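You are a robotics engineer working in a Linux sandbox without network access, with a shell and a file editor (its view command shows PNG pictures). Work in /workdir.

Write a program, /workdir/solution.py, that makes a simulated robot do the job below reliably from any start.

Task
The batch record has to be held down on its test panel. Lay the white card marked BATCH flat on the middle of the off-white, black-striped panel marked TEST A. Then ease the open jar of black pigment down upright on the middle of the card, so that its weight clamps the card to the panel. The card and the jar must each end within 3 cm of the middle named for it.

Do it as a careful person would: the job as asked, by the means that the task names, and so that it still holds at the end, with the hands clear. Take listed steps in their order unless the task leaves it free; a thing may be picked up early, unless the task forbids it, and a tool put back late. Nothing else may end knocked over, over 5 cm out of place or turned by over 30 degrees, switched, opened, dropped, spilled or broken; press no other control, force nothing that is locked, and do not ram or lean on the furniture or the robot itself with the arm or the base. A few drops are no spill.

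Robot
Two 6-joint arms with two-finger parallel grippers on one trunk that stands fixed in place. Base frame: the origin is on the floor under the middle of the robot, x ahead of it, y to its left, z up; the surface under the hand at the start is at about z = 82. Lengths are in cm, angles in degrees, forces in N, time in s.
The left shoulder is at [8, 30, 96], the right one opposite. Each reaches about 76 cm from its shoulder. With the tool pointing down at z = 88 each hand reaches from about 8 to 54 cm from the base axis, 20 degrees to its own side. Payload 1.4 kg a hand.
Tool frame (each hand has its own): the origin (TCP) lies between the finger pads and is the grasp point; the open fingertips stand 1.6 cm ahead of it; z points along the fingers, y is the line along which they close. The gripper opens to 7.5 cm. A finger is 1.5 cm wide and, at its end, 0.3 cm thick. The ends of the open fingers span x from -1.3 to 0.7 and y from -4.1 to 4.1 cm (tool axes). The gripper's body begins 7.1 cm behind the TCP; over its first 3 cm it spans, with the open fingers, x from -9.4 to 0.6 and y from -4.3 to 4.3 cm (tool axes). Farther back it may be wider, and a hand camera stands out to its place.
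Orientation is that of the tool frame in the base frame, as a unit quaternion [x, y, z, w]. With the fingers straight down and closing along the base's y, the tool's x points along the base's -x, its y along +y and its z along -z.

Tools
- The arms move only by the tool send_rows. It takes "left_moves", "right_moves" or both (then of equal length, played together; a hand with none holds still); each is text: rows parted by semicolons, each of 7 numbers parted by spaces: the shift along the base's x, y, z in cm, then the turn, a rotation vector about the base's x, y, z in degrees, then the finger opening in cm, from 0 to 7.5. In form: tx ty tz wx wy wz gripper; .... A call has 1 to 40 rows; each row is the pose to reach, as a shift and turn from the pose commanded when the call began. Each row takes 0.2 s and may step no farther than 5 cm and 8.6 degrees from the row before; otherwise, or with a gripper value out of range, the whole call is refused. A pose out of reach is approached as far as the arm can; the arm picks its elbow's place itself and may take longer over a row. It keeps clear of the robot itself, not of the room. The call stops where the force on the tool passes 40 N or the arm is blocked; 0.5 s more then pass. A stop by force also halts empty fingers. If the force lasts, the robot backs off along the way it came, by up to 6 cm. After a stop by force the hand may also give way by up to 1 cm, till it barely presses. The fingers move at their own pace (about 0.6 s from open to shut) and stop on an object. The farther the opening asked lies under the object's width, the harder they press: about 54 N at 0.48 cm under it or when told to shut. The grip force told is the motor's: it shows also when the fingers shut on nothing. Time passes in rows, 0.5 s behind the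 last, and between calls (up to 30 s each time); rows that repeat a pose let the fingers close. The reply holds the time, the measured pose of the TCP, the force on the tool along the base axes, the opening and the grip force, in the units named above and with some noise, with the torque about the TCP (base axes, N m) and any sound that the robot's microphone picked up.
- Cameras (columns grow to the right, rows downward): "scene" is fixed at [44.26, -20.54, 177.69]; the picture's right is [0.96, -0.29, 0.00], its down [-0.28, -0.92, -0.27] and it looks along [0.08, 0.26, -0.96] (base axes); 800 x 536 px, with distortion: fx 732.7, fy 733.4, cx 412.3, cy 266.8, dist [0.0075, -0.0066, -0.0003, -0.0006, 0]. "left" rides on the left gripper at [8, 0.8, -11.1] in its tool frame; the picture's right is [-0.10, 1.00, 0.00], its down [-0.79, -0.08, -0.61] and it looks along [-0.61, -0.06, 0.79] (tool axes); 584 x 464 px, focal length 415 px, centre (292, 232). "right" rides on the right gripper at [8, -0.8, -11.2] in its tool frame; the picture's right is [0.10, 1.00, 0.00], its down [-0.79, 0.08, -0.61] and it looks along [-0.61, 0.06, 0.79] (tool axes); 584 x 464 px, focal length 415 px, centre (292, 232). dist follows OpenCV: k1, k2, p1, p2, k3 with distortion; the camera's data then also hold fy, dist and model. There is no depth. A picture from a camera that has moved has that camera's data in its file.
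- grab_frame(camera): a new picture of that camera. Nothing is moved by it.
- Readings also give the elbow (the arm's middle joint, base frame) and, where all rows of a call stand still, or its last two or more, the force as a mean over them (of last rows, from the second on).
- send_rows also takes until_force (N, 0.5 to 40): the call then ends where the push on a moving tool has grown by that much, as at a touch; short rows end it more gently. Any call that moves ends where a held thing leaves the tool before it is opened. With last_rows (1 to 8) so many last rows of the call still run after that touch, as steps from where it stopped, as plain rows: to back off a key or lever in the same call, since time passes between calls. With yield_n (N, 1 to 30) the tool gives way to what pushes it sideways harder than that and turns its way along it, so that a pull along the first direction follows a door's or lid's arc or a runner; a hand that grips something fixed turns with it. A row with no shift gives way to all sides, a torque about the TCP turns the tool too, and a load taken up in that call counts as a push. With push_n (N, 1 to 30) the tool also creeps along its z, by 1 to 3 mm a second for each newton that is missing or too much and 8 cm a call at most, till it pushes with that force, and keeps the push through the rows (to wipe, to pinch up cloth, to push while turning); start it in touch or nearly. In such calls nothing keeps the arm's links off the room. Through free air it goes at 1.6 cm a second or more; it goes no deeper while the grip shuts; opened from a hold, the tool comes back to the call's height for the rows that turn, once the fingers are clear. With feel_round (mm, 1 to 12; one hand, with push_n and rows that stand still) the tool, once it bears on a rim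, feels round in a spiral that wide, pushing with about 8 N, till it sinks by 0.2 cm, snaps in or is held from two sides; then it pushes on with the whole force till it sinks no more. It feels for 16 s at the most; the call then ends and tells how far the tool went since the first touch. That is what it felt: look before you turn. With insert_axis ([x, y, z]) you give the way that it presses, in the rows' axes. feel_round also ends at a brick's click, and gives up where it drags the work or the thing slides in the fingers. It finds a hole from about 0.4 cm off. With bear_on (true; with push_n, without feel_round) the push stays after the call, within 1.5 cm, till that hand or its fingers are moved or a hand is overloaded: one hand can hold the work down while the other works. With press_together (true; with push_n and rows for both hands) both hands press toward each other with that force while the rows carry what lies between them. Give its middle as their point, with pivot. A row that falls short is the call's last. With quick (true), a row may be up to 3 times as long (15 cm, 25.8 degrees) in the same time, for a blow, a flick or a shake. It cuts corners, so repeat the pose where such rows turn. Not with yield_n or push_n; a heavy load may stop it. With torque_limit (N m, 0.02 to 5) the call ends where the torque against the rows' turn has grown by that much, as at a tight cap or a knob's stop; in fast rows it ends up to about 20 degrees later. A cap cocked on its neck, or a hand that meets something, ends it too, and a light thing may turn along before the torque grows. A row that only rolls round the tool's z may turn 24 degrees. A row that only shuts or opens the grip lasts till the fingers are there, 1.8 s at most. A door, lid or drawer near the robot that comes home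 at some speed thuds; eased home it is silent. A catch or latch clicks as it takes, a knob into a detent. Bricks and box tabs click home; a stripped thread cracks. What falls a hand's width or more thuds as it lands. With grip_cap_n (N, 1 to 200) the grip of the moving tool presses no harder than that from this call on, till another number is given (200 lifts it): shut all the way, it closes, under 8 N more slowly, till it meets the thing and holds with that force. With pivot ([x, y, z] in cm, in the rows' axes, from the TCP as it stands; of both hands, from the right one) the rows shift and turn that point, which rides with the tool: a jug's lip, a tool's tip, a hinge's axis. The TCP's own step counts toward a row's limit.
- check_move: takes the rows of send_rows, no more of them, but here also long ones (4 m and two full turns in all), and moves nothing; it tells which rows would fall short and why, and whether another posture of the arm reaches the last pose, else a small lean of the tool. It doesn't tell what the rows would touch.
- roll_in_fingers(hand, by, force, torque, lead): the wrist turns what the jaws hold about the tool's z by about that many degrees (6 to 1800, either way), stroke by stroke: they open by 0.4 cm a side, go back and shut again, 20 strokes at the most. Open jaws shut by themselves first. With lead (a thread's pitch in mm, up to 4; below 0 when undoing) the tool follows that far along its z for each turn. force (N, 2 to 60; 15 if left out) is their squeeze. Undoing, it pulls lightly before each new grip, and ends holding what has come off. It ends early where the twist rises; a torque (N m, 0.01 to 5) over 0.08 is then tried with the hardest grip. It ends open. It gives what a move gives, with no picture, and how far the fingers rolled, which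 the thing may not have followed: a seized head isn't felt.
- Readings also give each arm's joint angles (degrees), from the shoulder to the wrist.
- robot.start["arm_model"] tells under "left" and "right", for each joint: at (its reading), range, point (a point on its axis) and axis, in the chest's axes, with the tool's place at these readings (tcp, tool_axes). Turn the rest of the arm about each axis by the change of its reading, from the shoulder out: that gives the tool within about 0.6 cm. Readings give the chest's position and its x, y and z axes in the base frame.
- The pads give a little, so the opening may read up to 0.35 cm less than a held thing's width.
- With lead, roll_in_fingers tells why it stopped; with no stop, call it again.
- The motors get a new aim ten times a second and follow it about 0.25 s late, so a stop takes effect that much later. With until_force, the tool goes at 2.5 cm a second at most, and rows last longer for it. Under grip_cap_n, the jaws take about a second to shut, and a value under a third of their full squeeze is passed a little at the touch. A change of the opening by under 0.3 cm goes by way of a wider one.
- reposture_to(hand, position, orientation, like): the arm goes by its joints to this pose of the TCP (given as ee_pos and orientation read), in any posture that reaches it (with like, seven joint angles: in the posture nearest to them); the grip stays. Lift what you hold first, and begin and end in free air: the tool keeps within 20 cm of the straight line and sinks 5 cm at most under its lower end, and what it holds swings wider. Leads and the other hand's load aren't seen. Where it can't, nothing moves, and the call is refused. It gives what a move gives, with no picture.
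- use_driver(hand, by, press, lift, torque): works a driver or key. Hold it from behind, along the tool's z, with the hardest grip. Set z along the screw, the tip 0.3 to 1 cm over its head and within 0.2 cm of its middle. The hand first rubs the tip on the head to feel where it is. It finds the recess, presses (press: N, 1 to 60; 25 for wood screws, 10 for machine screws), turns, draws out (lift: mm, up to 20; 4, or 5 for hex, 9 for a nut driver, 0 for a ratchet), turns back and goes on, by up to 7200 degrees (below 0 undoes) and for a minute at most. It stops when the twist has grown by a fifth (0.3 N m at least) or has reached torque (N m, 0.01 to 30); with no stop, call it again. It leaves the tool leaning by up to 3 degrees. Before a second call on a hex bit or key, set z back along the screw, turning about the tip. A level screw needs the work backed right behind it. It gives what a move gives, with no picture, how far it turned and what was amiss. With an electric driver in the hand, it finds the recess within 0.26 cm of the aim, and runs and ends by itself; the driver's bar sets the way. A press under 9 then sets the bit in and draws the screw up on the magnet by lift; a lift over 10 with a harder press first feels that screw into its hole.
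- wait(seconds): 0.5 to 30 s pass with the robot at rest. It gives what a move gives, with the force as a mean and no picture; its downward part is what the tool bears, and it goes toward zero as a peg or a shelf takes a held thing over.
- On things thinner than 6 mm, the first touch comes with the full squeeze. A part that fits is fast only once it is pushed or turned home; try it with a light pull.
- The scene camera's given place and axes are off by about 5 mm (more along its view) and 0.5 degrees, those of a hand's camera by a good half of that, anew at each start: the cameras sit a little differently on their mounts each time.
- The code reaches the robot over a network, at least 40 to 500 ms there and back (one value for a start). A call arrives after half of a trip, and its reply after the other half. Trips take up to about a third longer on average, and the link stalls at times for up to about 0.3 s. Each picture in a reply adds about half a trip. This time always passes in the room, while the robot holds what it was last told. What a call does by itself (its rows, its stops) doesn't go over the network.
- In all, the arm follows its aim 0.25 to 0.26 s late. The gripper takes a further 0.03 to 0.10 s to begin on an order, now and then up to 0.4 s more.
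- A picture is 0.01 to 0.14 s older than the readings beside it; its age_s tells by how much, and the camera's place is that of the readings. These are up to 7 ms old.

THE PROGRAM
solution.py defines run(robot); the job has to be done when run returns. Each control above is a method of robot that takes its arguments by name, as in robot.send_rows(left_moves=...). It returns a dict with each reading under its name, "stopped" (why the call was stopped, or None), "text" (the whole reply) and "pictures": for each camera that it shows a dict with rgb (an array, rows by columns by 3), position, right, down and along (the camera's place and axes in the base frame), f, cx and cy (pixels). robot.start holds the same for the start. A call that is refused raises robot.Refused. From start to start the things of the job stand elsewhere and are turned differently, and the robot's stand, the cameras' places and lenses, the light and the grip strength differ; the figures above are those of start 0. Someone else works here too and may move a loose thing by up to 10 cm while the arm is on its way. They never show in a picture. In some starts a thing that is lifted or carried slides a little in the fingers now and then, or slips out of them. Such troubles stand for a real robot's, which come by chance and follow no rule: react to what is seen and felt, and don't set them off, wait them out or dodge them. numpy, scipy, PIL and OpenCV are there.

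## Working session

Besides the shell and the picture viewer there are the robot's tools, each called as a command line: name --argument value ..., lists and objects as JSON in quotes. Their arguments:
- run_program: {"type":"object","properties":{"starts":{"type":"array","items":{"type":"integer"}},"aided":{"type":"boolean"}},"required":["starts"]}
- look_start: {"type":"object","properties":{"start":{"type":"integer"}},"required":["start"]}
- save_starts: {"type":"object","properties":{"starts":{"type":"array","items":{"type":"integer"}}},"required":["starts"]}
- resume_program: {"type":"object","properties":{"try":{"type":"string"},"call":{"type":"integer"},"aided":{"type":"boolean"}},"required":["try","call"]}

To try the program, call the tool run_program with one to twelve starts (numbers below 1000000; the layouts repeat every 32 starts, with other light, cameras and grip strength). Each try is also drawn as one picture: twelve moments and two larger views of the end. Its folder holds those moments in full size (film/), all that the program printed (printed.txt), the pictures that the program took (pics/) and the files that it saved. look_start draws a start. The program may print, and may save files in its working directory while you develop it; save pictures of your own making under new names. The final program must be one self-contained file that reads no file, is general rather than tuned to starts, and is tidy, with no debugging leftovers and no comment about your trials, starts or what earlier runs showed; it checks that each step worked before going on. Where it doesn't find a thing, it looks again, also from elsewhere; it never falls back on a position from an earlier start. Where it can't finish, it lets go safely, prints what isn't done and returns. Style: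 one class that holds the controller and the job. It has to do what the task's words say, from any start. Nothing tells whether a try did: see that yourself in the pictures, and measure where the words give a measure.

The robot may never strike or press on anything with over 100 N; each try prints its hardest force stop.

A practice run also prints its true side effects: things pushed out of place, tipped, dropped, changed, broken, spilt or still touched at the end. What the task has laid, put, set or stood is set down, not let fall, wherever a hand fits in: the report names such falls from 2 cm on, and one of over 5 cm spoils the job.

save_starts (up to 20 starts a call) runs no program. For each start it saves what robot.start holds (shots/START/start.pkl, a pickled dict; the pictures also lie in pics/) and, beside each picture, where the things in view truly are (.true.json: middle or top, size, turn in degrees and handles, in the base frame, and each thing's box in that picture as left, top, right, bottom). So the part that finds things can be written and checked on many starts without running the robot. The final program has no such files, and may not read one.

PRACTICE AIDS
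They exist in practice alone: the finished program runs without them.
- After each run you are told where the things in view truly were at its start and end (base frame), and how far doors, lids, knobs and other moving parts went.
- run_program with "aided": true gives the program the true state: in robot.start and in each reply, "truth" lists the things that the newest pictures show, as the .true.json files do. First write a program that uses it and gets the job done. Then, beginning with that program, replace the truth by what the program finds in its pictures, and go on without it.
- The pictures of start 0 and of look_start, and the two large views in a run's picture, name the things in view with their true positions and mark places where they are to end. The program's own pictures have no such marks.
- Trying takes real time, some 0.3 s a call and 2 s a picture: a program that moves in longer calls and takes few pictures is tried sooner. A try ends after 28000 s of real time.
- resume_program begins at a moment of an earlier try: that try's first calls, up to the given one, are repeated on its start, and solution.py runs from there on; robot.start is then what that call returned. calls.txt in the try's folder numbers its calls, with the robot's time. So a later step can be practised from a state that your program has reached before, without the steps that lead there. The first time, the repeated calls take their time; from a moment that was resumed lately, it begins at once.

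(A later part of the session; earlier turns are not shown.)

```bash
    r = _ss(*a, **k); _log('   search', a[1], 'from', _p(a[2]), '->', _p(r[0][1]), np.array([x[0] for x in r[:3]])); return r
class _Tap:
    def __init__(s, robot): s.r = robot; s.start = robot.start; s.Refused = robot.Refused; s.log = [robot.start]
    def __getattr__(s, n):
        def f(**k):
            r = getattr(s.r, n)(**k); s.log.append(r)
            if n == 'grab_frame' and 'truth' in r:
                _log('   TRUTH', [(t['name'][:7], t['centre'], t.get('yaw'), t.get('tilt')) for t in r['truth'][:3]])
            return r
        return f
def run(robot):
    t = _Tap(robot)
    try: BatchJob(t).run()
    finally: pickle.dump(t.log, open('log.pkl', 'wb')); _log('cpu', time.process_time())
E
cat > dev/build.sh <<'E'
cd /workdir; cat dev/part1.py dev/part2.py "$@" > solution.py; python3 -c "import solution"
E
sh dev/build.sh dev/hook.py
```

```text
(no output)
```

run_program --starts '[0]'

```text
start 0: the program ran to its end; ended at 88 s after 42 calls; force stops 0; side effects: jar vine black is still touched; picture: runs/007_start0/film.png
truly, at the start (base frame, cm): batch board middle [58.0, 7.0, 93.6], turned -90.0 degrees; test panel middle [51.8, -11.4, 82.3], turned -17.0 degrees; pigment jar middle [65.1, -15.2, 84.3], turned -35.0 degrees; pigment jar middle [66.0, -23.7, 84.3], turned 85.0 degrees; stock carton middle [58.0, 7.0, 87.7], turned -90.0 degrees; pigment jar middle [69.8, -27.9, 84.3], turned 170.0 degrees; pigment jar middle [69.4, -19.0, 84.3], turned -70.0 degrees; grinding plate middle [73.0, 24.0, 82.5], turned -88.0 degrees; pigment jar middle [73.0, -23.3, 84.3], turned -110.0 degrees; pigment jar middle [73.8, -31.8, 84.3], turned -50.0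 degrees; pigment jar middle [70.2, -12.9, 84.3], turned -170.0 degrees; pigment jar middle [74.7, -17.2, 84.3], turned -80.0 degrees; pigment jar middle [77.1, -27.2, 84.3], turned -70.0 degrees; pigment jar middle [78.5, -21.7, 84.3], turned -150.0 degrees; pigment jar middle [80.2, -31.8, 84.3], turned 10.0 degrees; pigment jar middle [75.8, -11.4, 84.3], turned 170.0 degrees
truly, at the end (base frame, cm): batch board middle [50.8, -11.6, 82.7], turned -107.0 degrees; test panel middle [51.8, -11.4, 82.3], turned -17.0 degrees; pigment jar middle [48.0, -10.6, 87.6], turned -36.0 degrees; stock carton middle [58.0, 7.0, 87.7], turned -90.0 degrees; pigment jar middle [66.0, -23.7, 84.3], turned 85.0 degrees; pigment jar middle [70.2, -12.9, 84.3], turned -170.0 degrees; pigment jar middle [69.5, -19.0, 84.3], turned -70.0 degrees; pigment jar middle [74.7, -17.2, 84.3], turned -80.0 degrees; pigment jar middle [69.8, -27.9, 84.3], turned 170.0 degrees; pigment jar middle [75.8, -11.4, 84.3], turned 170.0 degrees; pigment jar middle [73.0, -23.3, 84.3], turned -110.0 degrees; pigment jar middle [78.5, -21.7, 84.3], turned -150.0 degrees; pigment jar middle [80.3, -16.3, 84.3], turned -50.0 degrees; pigment jar middle [73.8, -31.8, 84.3], turned -50.0 degrees; pigment jar middle [77.1, -27.2, 84.3], turned -70.0 degrees; pigment jar middle [82.3, -10.9, 84.3], turned 10.0 degrees
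Setback: the card is not where it was.
```

```bash
cd /workdir; sed 's/^send //' runs/007_start0/out.txt | tr -s ' ' | cut -c1-150
```

```text
survey/park/travel 1.8 l [39.97 30.08 97.04] h127 d89 r127 lag[ 0.02 0.02 -0.52] gap 7.49 Fz -2.7 
survey/park/travel 5.5 l [ 28.2 54.88 103.58] h49 d70 r1 lag[ 0.2 -0.12 -0.42] gap 7.49 Fz 1.4 
survey/park/travel 7.3 r [ 39.3 -30.18 96.76] h176 d88 r176 lag[-0.04 -0.01 -0.72] gap 7.49 Fz -1.7 
survey/park/travel 11.0 r [ 27.92 -55.05 103.64] h-50 d71 r-1 lag[-0.08 -0.05 -0.36] gap 7.49 Fz 1.1 
find_jar True [ 65.88 -14.62 82. ]@0 22
 search BATCH from [55. 0. 88.]@0 -> [58.91 7.94 92.62]@-91 [0.96 0.51 0.45]
find_card True [58.91 7.94 92.62]@-91
 search TEST A from [55. 0. 82.6]@0 -> [ 52.4 -10.75 82.6 ]@-18 [0.98 0.98 0.89]
find_panel True [ 52.4 -10.75 82.6 ]@-18
<module>/pick_card/set_gap 14.9 r [ 28.01 -55.1 103.75] h-49 d70 r-0 lag[ 0.01 -0.1 -0.25] gap 1.01 Fz 2.3 
pick_card/look_at/travel 21.0 r [ 55.18 4.33 103.85] h74 d30 r89 lag[ 0.2 -0.07 0.44] gap 1.01 Fz 0.9 
calibrate [ 0.01 0.93 0.78 1.27 -1.98 -1.26]
 search BATCH from [58.91 7.94 92.62]@-91 -> [58.95 7.66 93.57]@-90 [0.96 0.92 0.44]
find_card True [58.95 7.66 93.57]@-90
<module>/pick_card/set_gap 23.3 r [ 55.22 5.3 104.27] h72 d29 r88 lag[ 0.23 -0.03 0.07] gap 3.51 Fz 0.4 
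<module>/pick_card/travel 28.2 r [56.18 -3.62 93.97] h74 d-0 r89 lag[0.1 0.07 0.52] gap 3.51 Fz 2.4 
pick_card/settle/nudge 29.0 r [56.07 -3.72 93.67] h74 d-0 r89 lag[0.13 0.05 0.73] gap 3.51 Fz 2.2 
<module>/pick_card/go 31.1 r [57.19 0.96 94.04] h75 d-0 r90 lag[-0.23 -0.18 0.61] gap 3.51 Fz 2.2 
pick_card/settle/nudge 32.1 r [57.49 1.07 93.42] h75 d-0 r90 lag[-0.12 -0.23 0.56] gap 3.51 Fz 1.4 
pick_card/take/set_gap 34.1 r [57.65 1.2 93.38] h74 d-0 r89 lag[ 0.05 -0.09 0.52] gap 0.08 Fz 0.5 
<module>/pick_card/go 36.0 r [57.43 1.17 96.16] h74 d0 r90 lag[-0.01 0.04 -0.77] gap 0.08 Fz -0.9 
lay_card/look_at/travel 42.2 r [ 47.03 -13.25 93.13] h58 d28 r91 lag[-0.41 0.06 -0.01] gap 0.08 Fz 0.8 
 search TEST A from [ 52.4 -10.75 82.6 ]@-18 -> [ 51.86 -10.98 82.6 ]@-17 [0.91 0.9 0.9 ]
find_panel True [ 51.86 -10.98 82.6 ]@-17
 search BATCH from [49.89 -8.03 89.95]@-105 -> [50. -7.81 89.82]@-108 [0.94 0.94 0.23]
<module>/lay_card/travel 45.4 r [ 48.99 -16.79 91.36] h60 d17 r89 lag[0.06 0.16 0.34] gap 0.08 Fz 1.8 
<module>/lay_card/go 47.5 r [ 49.08 -16.81 87.32] h60 d17 r90 lag[0.16 0.13 0.3 ] gap 0.08 Fz 1.7 
<module>/lay_card/set_gap 49.7 r [ 49.04 -16.81 87.28] h60 d17 r90 lag[0.12 0.13 0.27] gap 3.04 Fz 1.5 
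_run_code/<module>/lay_card 53.7 r [ 47.17 -20.44 85.13] h60 d43 r90 lag[ 0.23 -0.03 -0.5 ] gap 3.04 Fz -2.0 
survey/park/travel 55.6 r [ 46.85 -20.44 93.32] h61 d43 r91 lag[-0.33 0.01 -0.72] gap 3.04 Fz -1.2 
survey/park/travel 59.9 r [ 28.03 -55.05 103.41] h-47 d71 r2 lag[ 0.02 -0.03 -0.52] gap 3.04 Fz -2.1 
find_jar True [ 65.88 -14.62 82. ]@0 22
 search BATCH from [55. 0. 88.]@0 -> [ 51.47 -10.84 81.96]@-107 [0.98 0.51 0.45]
find_card True [ 51.4 -10.92 82.8 ]@-107
 search TEST A from [55. 0. 82.6]@0 -> [ 52.44 -10.73 82.6 ]@-18 [0.96 0.78 0.5 ]
find_panel True [ 52.44 -10.73 82.6 ]@-18
<module>/pick_jar/set_gap 63.1 r [ 27.98 -55.08 103.46] h-48 d70 r0 lag[-0.03 -0.07 -0.47] gap 7.49 Fz -2.5 
pick_jar/look_at/travel 68.2 r [ 50.31 -13.74 95.41] h-5 d70 r1 lag[-0.26 -0.14 0.57] gap 7.49 Fz 1.7 
calibrate [ 0.61 1.46 0.29 1.38 -3.56 -2.11]
pick_jar/look_past/travel 71.4 r [ 56.62 -13.9 89.35] h-6 d48 r0 lag[-0.04 0.08 -0.56] gap 7.49 Fz -0.6 
find_jar True [ 65.88 -14.62 82. ]@0 22
<module>/pick_jar/travel 73.1 r [ 60.22 -14.14 87.23] h-7 d47 r-0 lag[-0.43 -0.05 0.31] gap 7.49 Fz 0.2 
pick_jar/settle/nudge 73.9 r [ 60.68 -14.06 86.95] h-7 d47 r-0 lag[-0.35 -0.04 0.26] gap 7.49 Fz -1.0 
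<module>/pick_jar/go 76.1 r [ 65.57 -14.44 85.53] h-6 d46 r0 lag[-0.04 0.16 0.59] gap 7.49 Fz -0.6 
pick_jar/settle/nudge 77.0 r [ 65.71 -14.46 85.5 ] h-6 d46 r0 lag[0.1 0.3 1.09] gap 7.49 Fz 2.2 
pick_jar/settle/nudge 77.8 r [ 65.53 -14.69 84.83] h-7 d46 r0 lag[0.04 0.21 0.92] gap 7.49 Fz 1.4 
pick_jar/take/set_gap 80.0 r [ 65.69 -14.65 84.79] h-6 d46 r0 lag[0.21 0.25 0.88] gap 5.23 Fz 1.5 
<module>/pick_jar/go 82.1 r [ 64.09 -14.59 87.22] h-7 d48 r-1 lag[-0.05 -0.14 -1.28] gap 5.23 Fz -1.0 
pick_jar/settle/nudge 83.1 r [ 63.73 -14.52 87.8 ] h-7 d49 r-1 lag[-0.41 -0.23 -1.69] gap 5.23 Fz -3.7 
pick_jar/settle/nudge 84.1 r [ 64.29 -14.25 89.59] h-6 d47 r-1 lag[-0.18 -0.04 -0.72] gap 5.23 Fz -2.6 
pick_jar/settle/nudge 85.2 r [ 64.01 -14.34 88.61] h-6 d48 r-1 lag[-0.27 0.06 -0.7 ] gap 5.23 Fz 0.3 
stand_jar/look_past/travel 87.8 r [48.33 -9.42 87.98] h-7 d47 r-1 lag[-0.19 -0.02 -0.54] gap 5.23 Fz -1.1 
 search BATCH from [ 51.4 -10.92 82.8 ]@-107 -> [ 51.63 -10.79 80.55]@-106 [0.47 0.4 0. ]
find_card False [ 51.4 -10.92 82.8 ]@-107
cpu 7.083958206
```

```bash
cd /workdir && ls dev runs && wc -l dev/part1.py dev/part2.py dev/hook.py && cat dev/build.sh && cat dev/part1.py
```

```text
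dev:
base.py
build.sh
cal.pkl
cal.py
cam.py
geo.py
hook.py
kin.py
m0.jpg
m1.jpg
m2.jpg
m3.jpg
m4.jpg
mosaic.py
panels.pkl
part1.py
part2.py
proto.py
rect.py
sheet.py
summ.py
t.py
t1.py
t2.py
t3.py
t4.py
t5.py
v.jpg
vis.py

runs:
003_start0
004_start9
005_start105
005_start13
005_start18
005_start21
005_start41
005_start6
005_start7
005_start73
006_start13
006_start18
006_start21
006_start6
007_start0
  399 dev/part1.py
  543 dev/part2.py
   39 dev/hook.py
  981 total
cd /workdir; cat dev/part1.py dev/part2.py "$@" > solution.py; python3 -c "import solution"
"""Lay the BATCH card on the TEST A panel, then stand the jar of black pigment on the card.

All places are kept in the base frame as the scene camera sees it. The arms' readings are tied to that
frame by matching the bench's grain between a hand camera and the scene camera.
"""
from functools import lru_cache
from itertools import product

import cv2
import numpy as np
from scipy.spatial.transform import Rotation

X, Y, Z = np.eye(3)
HANDS = {"left": 1, "right": -1}
JOINTS = [0, 1, 3, 4, 5, 6]

# Sizes in cm.
BENCH = 82.0
CARD = np.array([12.7, 7.6, 0.2])
PANEL = np.array([10.0, 14.0, 0.6])
CARTON = np.array([7.5, 5.5, 11.5])
JAR_RADIUS, JAR_HEIGHT = 2.75, 4.7

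# Strokes of the printed letters, each in a box of 10 by 10.
GLYPHS = {
    "A": [[(0, 0), (5, 10), (10, 0)], [(2, 3), (8, 3)]],
    "B": [[(0, 5), (7, 5), (10, 4), (10, 1), (7, 0), (0, 0), (0, 10), (7, 10), (9, 9), (9, 6), (7, 5)]],
    "C": [[(10, 8), (7, 10), (3, 10), (0, 7), (0, 3), (3, 0), (7, 0), (10, 2)]],
    "E": [[(10, 10), (0, 10), (0, 0), (10, 0)], [(0, 5), (9, 5)]],
    "H": [[(0, 0), (0, 10)], [(10, 0), (10, 10)], [(0, 5), (10, 5)]],
    "S": [[(10, 8), (7, 10), (3, 10), (0, 8), (2, 6), (8, 4), (10, 2), (7, 0), (3, 0), (0, 2)]],
    "T": [[(0, 10), (10, 10)], [(5, 10), (5, 0)]],
}


# Geometry. Poses are 4 x 4 matrices; a flat thing's pose lies in the middle of its top face.

def unit(vectors):
    return vectors / (np.linalg.norm(vectors, axis=-1, keepdims=True) + 1e-12)


def turn(axis, degrees):
    return cv2.Rodrigues(np.radians(degrees) * np.asarray(axis, float))[0]


def pose(position, axes=np.eye(3)):
    result = np.eye(4)
    result[:3, :3], result[:3, 3] = axes, position
    return result


def place(frame):
    return frame[:3, 3].copy()


def shifted(frame, by):
    return pose(place(frame) + by, frame[:3, :3])


def apply(frame, points):
    return np.asarray(points) @ frame[:3, :3].T + frame[:3, 3]


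def apart(one, other):
    """Level distance between two poses."""
    return np.linalg.norm(one[:2, 3] - other[:2, 3])


def bearing(vector):
    return np.degrees(np.arctan2(vector[1], vector[0]))


def aim(heading, dip, roll=0):
    """Tool axes for fingers that point along a heading and dip below the level."""
    return turn(Z, heading) @ turn(Y, dip + 90) @ turn(Z, roll)


def difference(start, end):
    """Shift (cm) and rotation vector (degrees) from one pose to another, as six numbers."""
    spin = Rotation.from_matrix(end[:3, :3] @ start[:3, :3].T).as_rotvec(degrees=True)
    return np.concatenate([place(end) - place(start), spin])


def changed(frame, change):
    return pose(place(frame) + change[:3], turn(change[3:], 1) @ frame[:3, :3])


def line(start, end, step=3.0, swing=7.0):
    """Evenly spaced poses from just after the start to the end."""
    change = difference(start, end)
    count = int(max(np.linalg.norm(change[:3]) / step, np.linalg.norm(change[3:]) / swing)) + 1
    return [changed(start, change * (k + 1) / count) for k in range(count)]


def wedge(back, front):
    """Points through the solid between two rectangles, each given as (x0, x1, y0, y1, z)."""
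    return np.array([(x, y, z) for x0, x1, y0, y1, z in np.linspace(back, front, 5)
                     for x in np.linspace(x0, x1, 5) for y in np.linspace(y0, y1, 3)])


def slab(size):
    sides = (-size[0] / 2, size[0] / 2, -size[1] / 2, size[1] / 2)
    return wedge((*sides, -size[2]), (*sides, 0))


def slab_distance(frame, size, points):
    beyond = abs(apply(np.linalg.inv(frame), points) + Z * size[2] / 2) - size / 2
    return np.linalg.norm(np.maximum(beyond, 0), axis=-1) + np.minimum(beyond.max(-1), 0)


def jar_points():
    return np.array([turn(Z, angle) @ (JAR_RADIUS, 0, z) for angle in range(0, 360, 30) for z in (0, JAR_HEIGHT)])


@lru_cache(maxsize=None)
def hand_parts(gap):
    """The two fingers, their rail, the wrist and the camera on its stalk, in the tool frame."""
    finger = wedge((-8, 0.7, gap / 2, gap / 2 + 2.6, -6.5), (-0.7, 0.7, gap / 2, gap / 2 + 0.3, 1.6))
    return [finger, finger * (1, -1, 1),
            wedge((-9.4, 0.7, -4.6, 4.6, -9.3), (-9.4, 0.7, -4.4, 4.4, -7)),
            wedge((-9.5, -1, -3.5, 3.5, -24), (-9.5, -1, -3.5, 3.5, -9.3)),
            wedge((-1, 10.3, -2, 2, -13.3), (-1, 9.3, -2, 2, -11.4))]


# Kinematics, in the chest's frame.

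def posture(model, angles):
    """The tool's pose and a point of each joint, for six joint angles."""
    frame, points = np.eye(4), []
    for joint, angle in zip(JOINTS, angles):
        point = np.array(model["point"][joint])
        spin = turn(model["axis"][joint], angle - model["at"][joint])
        frame = frame @ pose(point - spin @ point, spin)
        points.append(apply(frame, point))
    return frame @ pose(model["tcp"], np.transpose(model["tool_axes"])), np.array(points)


def joint_angles(model, poses):
    """Joint angles for many tool poses, and how many degrees each keeps from the arm's limits."""
    point, axis, at, limits = (np.array(model[key])[JOINTS] for key in ("point", "axis", "at", "range"))
    rest = pose(model["tcp"], np.transpose(model["tool_axes"]))
    poses = np.concatenate([[rest], poses])
    centre = point[5] + axis[5] * (axis[5] @ (point[4] - point[5]))
    wrist = poses[:, :3] @ np.linalg.solve(rest, np.append(centre, 1)) - point[0]
    fingers, ahead = poses[:, :3, 2], unit(wrist * (1, 1, 0))
    side = np.cross(Z, ahead)
    hinge = unit(np.cross(side, fingers))
    # Three joints turn in one upright plane, whose points are written as complex numbers.
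    plane = ahead + 1j * Z
    flat = (np.vstack([point[1:4], centre]) - point[0]) @ plane[0]
    upper, lower, link = np.diff(flat)
    slope = np.angle((fingers * plane).sum(1))
    span = (wrist * plane).sum(1) - link * np.exp(1j * (slope - slope[0])) - flat[0]
    cosine = (abs(span) ** 2 + abs(upper) ** 2 - abs(lower) ** 2) / (2 * abs(span) * abs(upper))
    elbow = abs(upper) * np.exp(1j * (np.angle(span) + np.arccos(np.clip(cosine, -1, 1))))
    raw = np.degrees(np.column_stack([
        np.arctan2(ahead[:, 1], ahead[:, 0]), -np.angle(elbow), np.angle(elbow / (span - elbow)),
        np.angle(span - elbow) - slope, -np.arcsin(np.clip((fingers * side).sum(1), -1, 1)),
        np.arctan2(-(hinge * poses[:, :3, 1]).sum(1), (hinge * poses[:, :3, 0]).sum(1))]))
    signs = np.sign((axis * [Z, side[0], side[0], side[0], hinge[0], fingers[0]]).sum(1))
    middle = limits.mean(1)
    angles = (at + signs * (raw - raw[0]) - middle + 180) % 360 - 180 + middle
    room = np.minimum(angles - limits[:, 0], limits[:, 1] - angles).min(1)
    room = np.minimum(room, 8 * (abs(upper) + abs(lower) - abs(span)))
    return angles[1:], room[1:]


# Vision. A view is a picture with its camera; its "open" mask tells which pixels nothing hides.

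def view_of(picture):
    axes = np.column_stack([picture["right"], picture["down"], picture["along"]])
    lens = np.array([[picture["f"], 0, picture["cx"] - 0.5],
                     [0, picture.get("fy", picture["f"]), picture["cy"] - 0.5], [0, 0, 1]])
    rgb = np.asarray(picture["rgb"], np.float32)
    return {"pose": pose(picture["position"], Rotation.from_matrix(axes).as_matrix()), "lens": lens,
            "dist": np.asarray(picture.get("dist", np.zeros(5)), float),
            "rgb": rgb, "grey": rgb.mean(2), "open": np.ones(rgb.shape[:2], np.float32)}


def project(view, points):
    local = apply(np.linalg.inv(view["pose"]), points)
    x, y = (np.clip(local[..., k] / np.maximum(local[..., 2], 1e-3), -1.5, 1.5) for k in (0, 1))
    k1, k2, p1, p2, k3 = view["dist"]
    r = x * x + y * y
    gain = 1 + r * (k1 + r * (k2 + r * k3)) + 2 * (p1 * y + p2 * x)
    return np.stack([x * gain + p2 * r, y * gain + p1 * r], -1) * view["lens"].diagonal()[:2] + view["lens"][:2, 2]


def hiding(view, solids):
    """The view without what these convex solids hide."""
    mask = view["open"].copy()
    for points in solids:
        cv2.fillConvexPoly(mask, cv2.convexHull(np.round(project(view, points)).astype(np.int32)), 0)
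    return {**view, "open": mask}


def sample(image, pixels):
    return cv2.remap(image, pixels.astype(np.float32), None, cv2.INTER_LINEAR)


def in_sight(view, points):
    return sample(view["open"], project(view, points)) > 0.99


def blur(image, sigma):
    return cv2.GaussianBlur(image, (0, 0), sigma)


def softened(view, point, step):
    """The grey picture, blurred to suit samples that lie a step apart near this point."""
    return blur(view["grey"], 0.8 * step * view["lens"][0, 0] / np.linalg.norm(place(view["pose"]) - point))


def grid(half_x, half_y, step):
    x, y = np.meshgrid(*(np.arange(-round(half / step), round(half / step) + 1) * step for half in (half_x, half_y)))
    return np.stack([x, y, np.zeros_like(x)], -1)


def peaks(score, count, spacing):
    score = score.copy()
    for _ in range(count):
        lowest, value, _, (column, row) = cv2.minMaxLoc(score)
        yield value, row, column
        cv2.circle(score, (column, row), int(spacing), lowest, -1)


@lru_cache(maxsize=None)
def artwork(name, step):
    """Points on the face of the card or of a panel, and how light it is at each."""
    size = PANEL if name.startswith("TEST") else CARD
    border = -0.4 if name == "BATCH" else 0.8
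    points = grid(size[0] / 2 + border, size[1] / 2 + border, step)
    canvas = np.full((1001, 1001), 0.4, np.float32)

    def dots(corners):
        return [np.round(np.array(corners) * 50 + 500).astype(np.int32)]

    def band(half, low, high, shade):
        cv2.fillPoly(canvas, dots([(-half, low), (half, low), (half, high), (-half, high)]), shade)

    def write(word, edges, low, high, stroke):
        for letter, (left, right) in zip(word, edges):
            for part in GLYPHS[letter]:
                corners = np.array(part) / 10 * (right - left, high - low) + (left, low)
                cv2.polylines(canvas, dots(corners), False, 0.15, stroke)

    band(size[0] / 2, -size[1] / 2, size[1] / 2, 1.0)
    if name == "BATCH":
        write(name, [(-2.7, -1.92), (-1.55, -0.68), (-0.5, 0.28), (0.58, 1.45), (1.88, 2.66)], 1.65, 2.62, 11)
        for y in np.linspace(-2.47, 0.88, 5):
            band(5.6, y - 0.02, y + 0.02, 0.55)
    elif size is PANEL:
        last = (-0.85, -0.13) if name.endswith("A") else (-0.75, -0.2)
        write("TEST" + name[-1], [(-4.14, -3.48), (-3.25, -2.7), (-2.5, -1.92), (-1.75, -1.1), last], -6.25, -5.42, 5)
        band(4.38, 1.3, 2.42, 0.1)
    return points, sample(blur(canvas, 50 * step), points[..., :2] * 50 + 500)


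def mismatch(shades, wanted, points, weight):
    """Residual of two patterns, whatever the light's level and slope."""
    weight = weight.reshape(-1, 1)
    light = np.column_stack([np.ones(weight.size), points[..., :2].reshape(-1, 2)]) * weight
    both = np.column_stack([shades.ravel(), wanted.ravel()]) * weight
    both = both - light @ np.linalg.solve(light.T @ light + 1e-6 * np.eye(3), light.T @ both)
    return unit(both[:, 0]) - unit(both[:, 1])


def likeness(residual):
    return 1 - residual @ residual / 2


def fit_sheet(view, name, guess, freedom=3):
    """A sheet's likeness and refined pose. Freedom 3 keeps its plane, 4 frees its height, 6 its tilt too."""
    def moved(change):
        x, y, yaw, z, roll, pitch = np.pad(change, (0, 6 - freedom))
        return guess @ pose([x, y, z], turn([roll, pitch, yaw], 10))

    def residual(change):
        return mismatch(sample(grey, project(view, apply(moved(change), points))), wanted, points, weight)

    for step in (0.3, 0.15):
        points, wanted = artwork(name, step)
        grey, weight = softened(view, place(guess), step), in_sight(view, apply(guess, points))
        if weight[wanted < 0.8].mean() < 0.45:
            return 0.0, guess
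        total = np.zeros(freedom)
        for _ in range(15):
            slopes = np.array([residual(total + d) - residual(total - d) for d in 0.05 * np.eye(freedom)]) * 10
            update = np.linalg.solve(slopes @ slopes.T + 1e-4 * np.eye(freedom), -slopes @ residual(total))
            total += update / max(1, abs(update).max())
            if abs(update).max() < 0.01:
                break
        score, guess = likeness(residual(total)), moved(total)
    return score, guess


def search_sheet(view, name, plane, reach, freedom=3):
    """The best few fits of a sheet that lies about in a pose's plane, within reach of it."""
    step, found = 0.3, []
    wanted = artwork(name, step)[1]
    field = grid(reach + 9, reach + 9, step)
    flat = sample(softened(view, place(plane), step), project(view, apply(plane, field)))
    for yaw in range(0, 360, 9):
        turned = cv2.warpAffine(flat, cv2.getRotationMatrix2D((len(flat) // 2,) * 2, yaw, 1), flat.shape)
        score = cv2.matchTemplate(turned, wanted, cv2.TM_CCOEFF_NORMED)
        score *= cv2.matchTemplate(turned, wanted, cv2.TM_CCOEFF) > 30 * wanted.var() * wanted.size
        for value, row, column in peaks(score, 3, 4 / step):
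            spot = field[row + wanted.shape[0] // 2, column + wanted.shape[1] // 2]
            found.append((value, plane @ pose(turn(Z, yaw) @ spot, turn(Z, yaw))))
    kept = [plane]
    for _, frame in sorted(found, key=lambda item: -item[0]):
        if len(kept) < 7 and all(np.linalg.norm(apply(frame, 4 * Y) - apply(other, 4 * Y)) > 2.5 for other in kept[1:]):
            kept.append(frame)
    return sorted((fit_sheet(view, name, frame, freedom) for frame in kept), key=lambda item: -item[0])


def letter_lead(view, panel):
    """How much more a panel's last letter looks like an A than like a B."""
    points, wanted = artwork("TEST A", 0.08)
    shades = sample(view["grey"], project(view, apply(panel, points)))
    text = abs(points[..., 1] + 5.83) < 0.7
    word, letter = text & (abs(points[..., 0] + 2.7) < 1.7), text & (abs(points[..., 0] + 0.35) < 0.65)
    shades = max((np.roll(shades, by, (0, 1)) for by in product(range(-3, 4), repeat=2)),
                 key=lambda rolled: likeness(mismatch(rolled, wanted, points, word)))
    a, b = (unit(shades[letter] - shades[letter].mean()) @ unit(face[letter] - face[letter].mean())
            for face in (wanted, artwork("TEST B", 0.08)[1]))
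    return a - b


def search_jars(view, plane, reach):
    """The upright jars on a pose's plane, within reach of it: for each, its foot's pose and whether it holds black."""
    step, height = 0.125, 3.1
    points = apply(plane, grid(reach, reach, step))
    rgb = sample(view["rgb"], project(view, points + height * Z))
    flat = np.sqrt(blur(rgb, 1.0))
    slope = cv2.Sobel(flat, cv2.CV_32F, 1, 0) + 1j * cv2.Sobel(flat, cv2.CV_32F, 0, 1)
    # Doubled angles make edges count alike from dark to light and from light to dark.
    edges = (slope ** 2).sum(2) / ((abs(slope) ** 2).sum(2) + 3)
    offset = grid(2.8, 2.8, step) @ [1, 1j, 0]
    ring, disc = (abs(offset) > 1.7) & (abs(offset) < 2.8), abs(offset) < 1.1
    kernel = ring * np.exp(2j * np.angle(offset)) / ring.sum()
    roundness = cv2.filter2D(edges.real, -1, kernel.real) + cv2.filter2D(edges.imag, -1, kernel.imag)
    contents, glass = cv2.filter2D(rgb, -1, disc / disc.sum()), cv2.filter2D(rgb, -1, ring / ring.sum())
    jars = []
    for value, row, column in peaks(roundness * in_sight(view, points + height * Z), 60, 4.3 / step):
        inner, outer = contents[row, column], glass[row, column]
        if value > 0.42:
            black = inner.max() < 0.5 * outer.mean() and np.ptp(inner) < 0.3 * inner.max() + 2
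            jars.append((pose(points[row, column]), black))
    return jars


def grain(view, points, step):
    """The bench's pattern at a grid of points, whatever the light's level, and where it is well in sight."""
    flat = np.log(blur(sample(view["grey"], project(view, points)), 0.15 / step) + 15)
    steep = unit(points - place(view["pose"]))[..., 2] < -0.3
    return flat - blur(flat, 1.0 / step), in_sight(view, points) & steep


def match_grain(view, scene, reach):
    """Places on the bench in the scene picture, and the pixels of a hand's view that show the same grain."""
    step, half = 0.125, 18
    eye, along = place(view["pose"]), view["pose"][:3, 2]
    centre = eye + along * min((eye[2] - BENCH) / max(-along[2], 0.6), 40)
    points = grid(32, 32, step) + [centre[0], centre[1], BENCH]
    (near, near_open), (far, far_open) = grain(view, points, step), grain(scene, points, step)
    usable = cv2.erode((near_open & far_open).astype(np.uint8), np.ones((2 * half + 1,) * 2))
    edge, places, pixels = half + reach, [], []
    for row, column in product(range(edge, len(near) - edge, half), repeat=2):
        if not usable[row, column]:
            continue
        score = cv2.matchTemplate(far[row - edge:row + edge + 1, column - edge:column + edge + 1],
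                                  near[row - half:row + half + 1, column - half:column + half + 1],
                                  cv2.TM_CCOEFF_NORMED)
        _, best, _, (u, v) = cv2.minMaxLoc(score)
        if best > 0.55 and min(u, v) > 0 and max(u, v) < 2 * reach:
            du, dv = ((c - a) / (4 * b - 2 * (a + c) + 1e-6)
                      for a, b, c in (score[v, u - 1:u + 2], score[v - 1:v + 2, u]))
            places.append(points[row, column] + step * np.array([u + du - reach, v + dv - reach, 0]))
            pixels.append(project(view, points[row, column]))
    return np.array(places), np.array(pixels)


def register(view, scene):
    """A hand camera's true pose, from the bench's grain, or None where too little of it matches."""
    for reach, needed in ((48, 7), (12, 12), (5, 25)):
        places, pixels = match_grain(view, scene, reach)
        if len(places) < needed:
            return None
        agree = cv2.findHomography(pixels, places[:, :2], cv2.RANSAC, 0.1 + reach * 0.006)[1].ravel() > 0
        if agree.sum() < needed:
            return None
        inverse = np.linalg.inv(view["pose"])
        _, spin, shift = cv2.solvePnP(places[agree], pixels[agree], view["lens"], view["dist"],
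                                      cv2.Rodrigues(inverse[:3, :3].copy())[0], inverse[:3, 3:].copy(), True)
        view = {**view, "pose": np.linalg.inv(pose(shift.ravel(), cv2.Rodrigues(spin)[0]))}
    return view["pose"]
```

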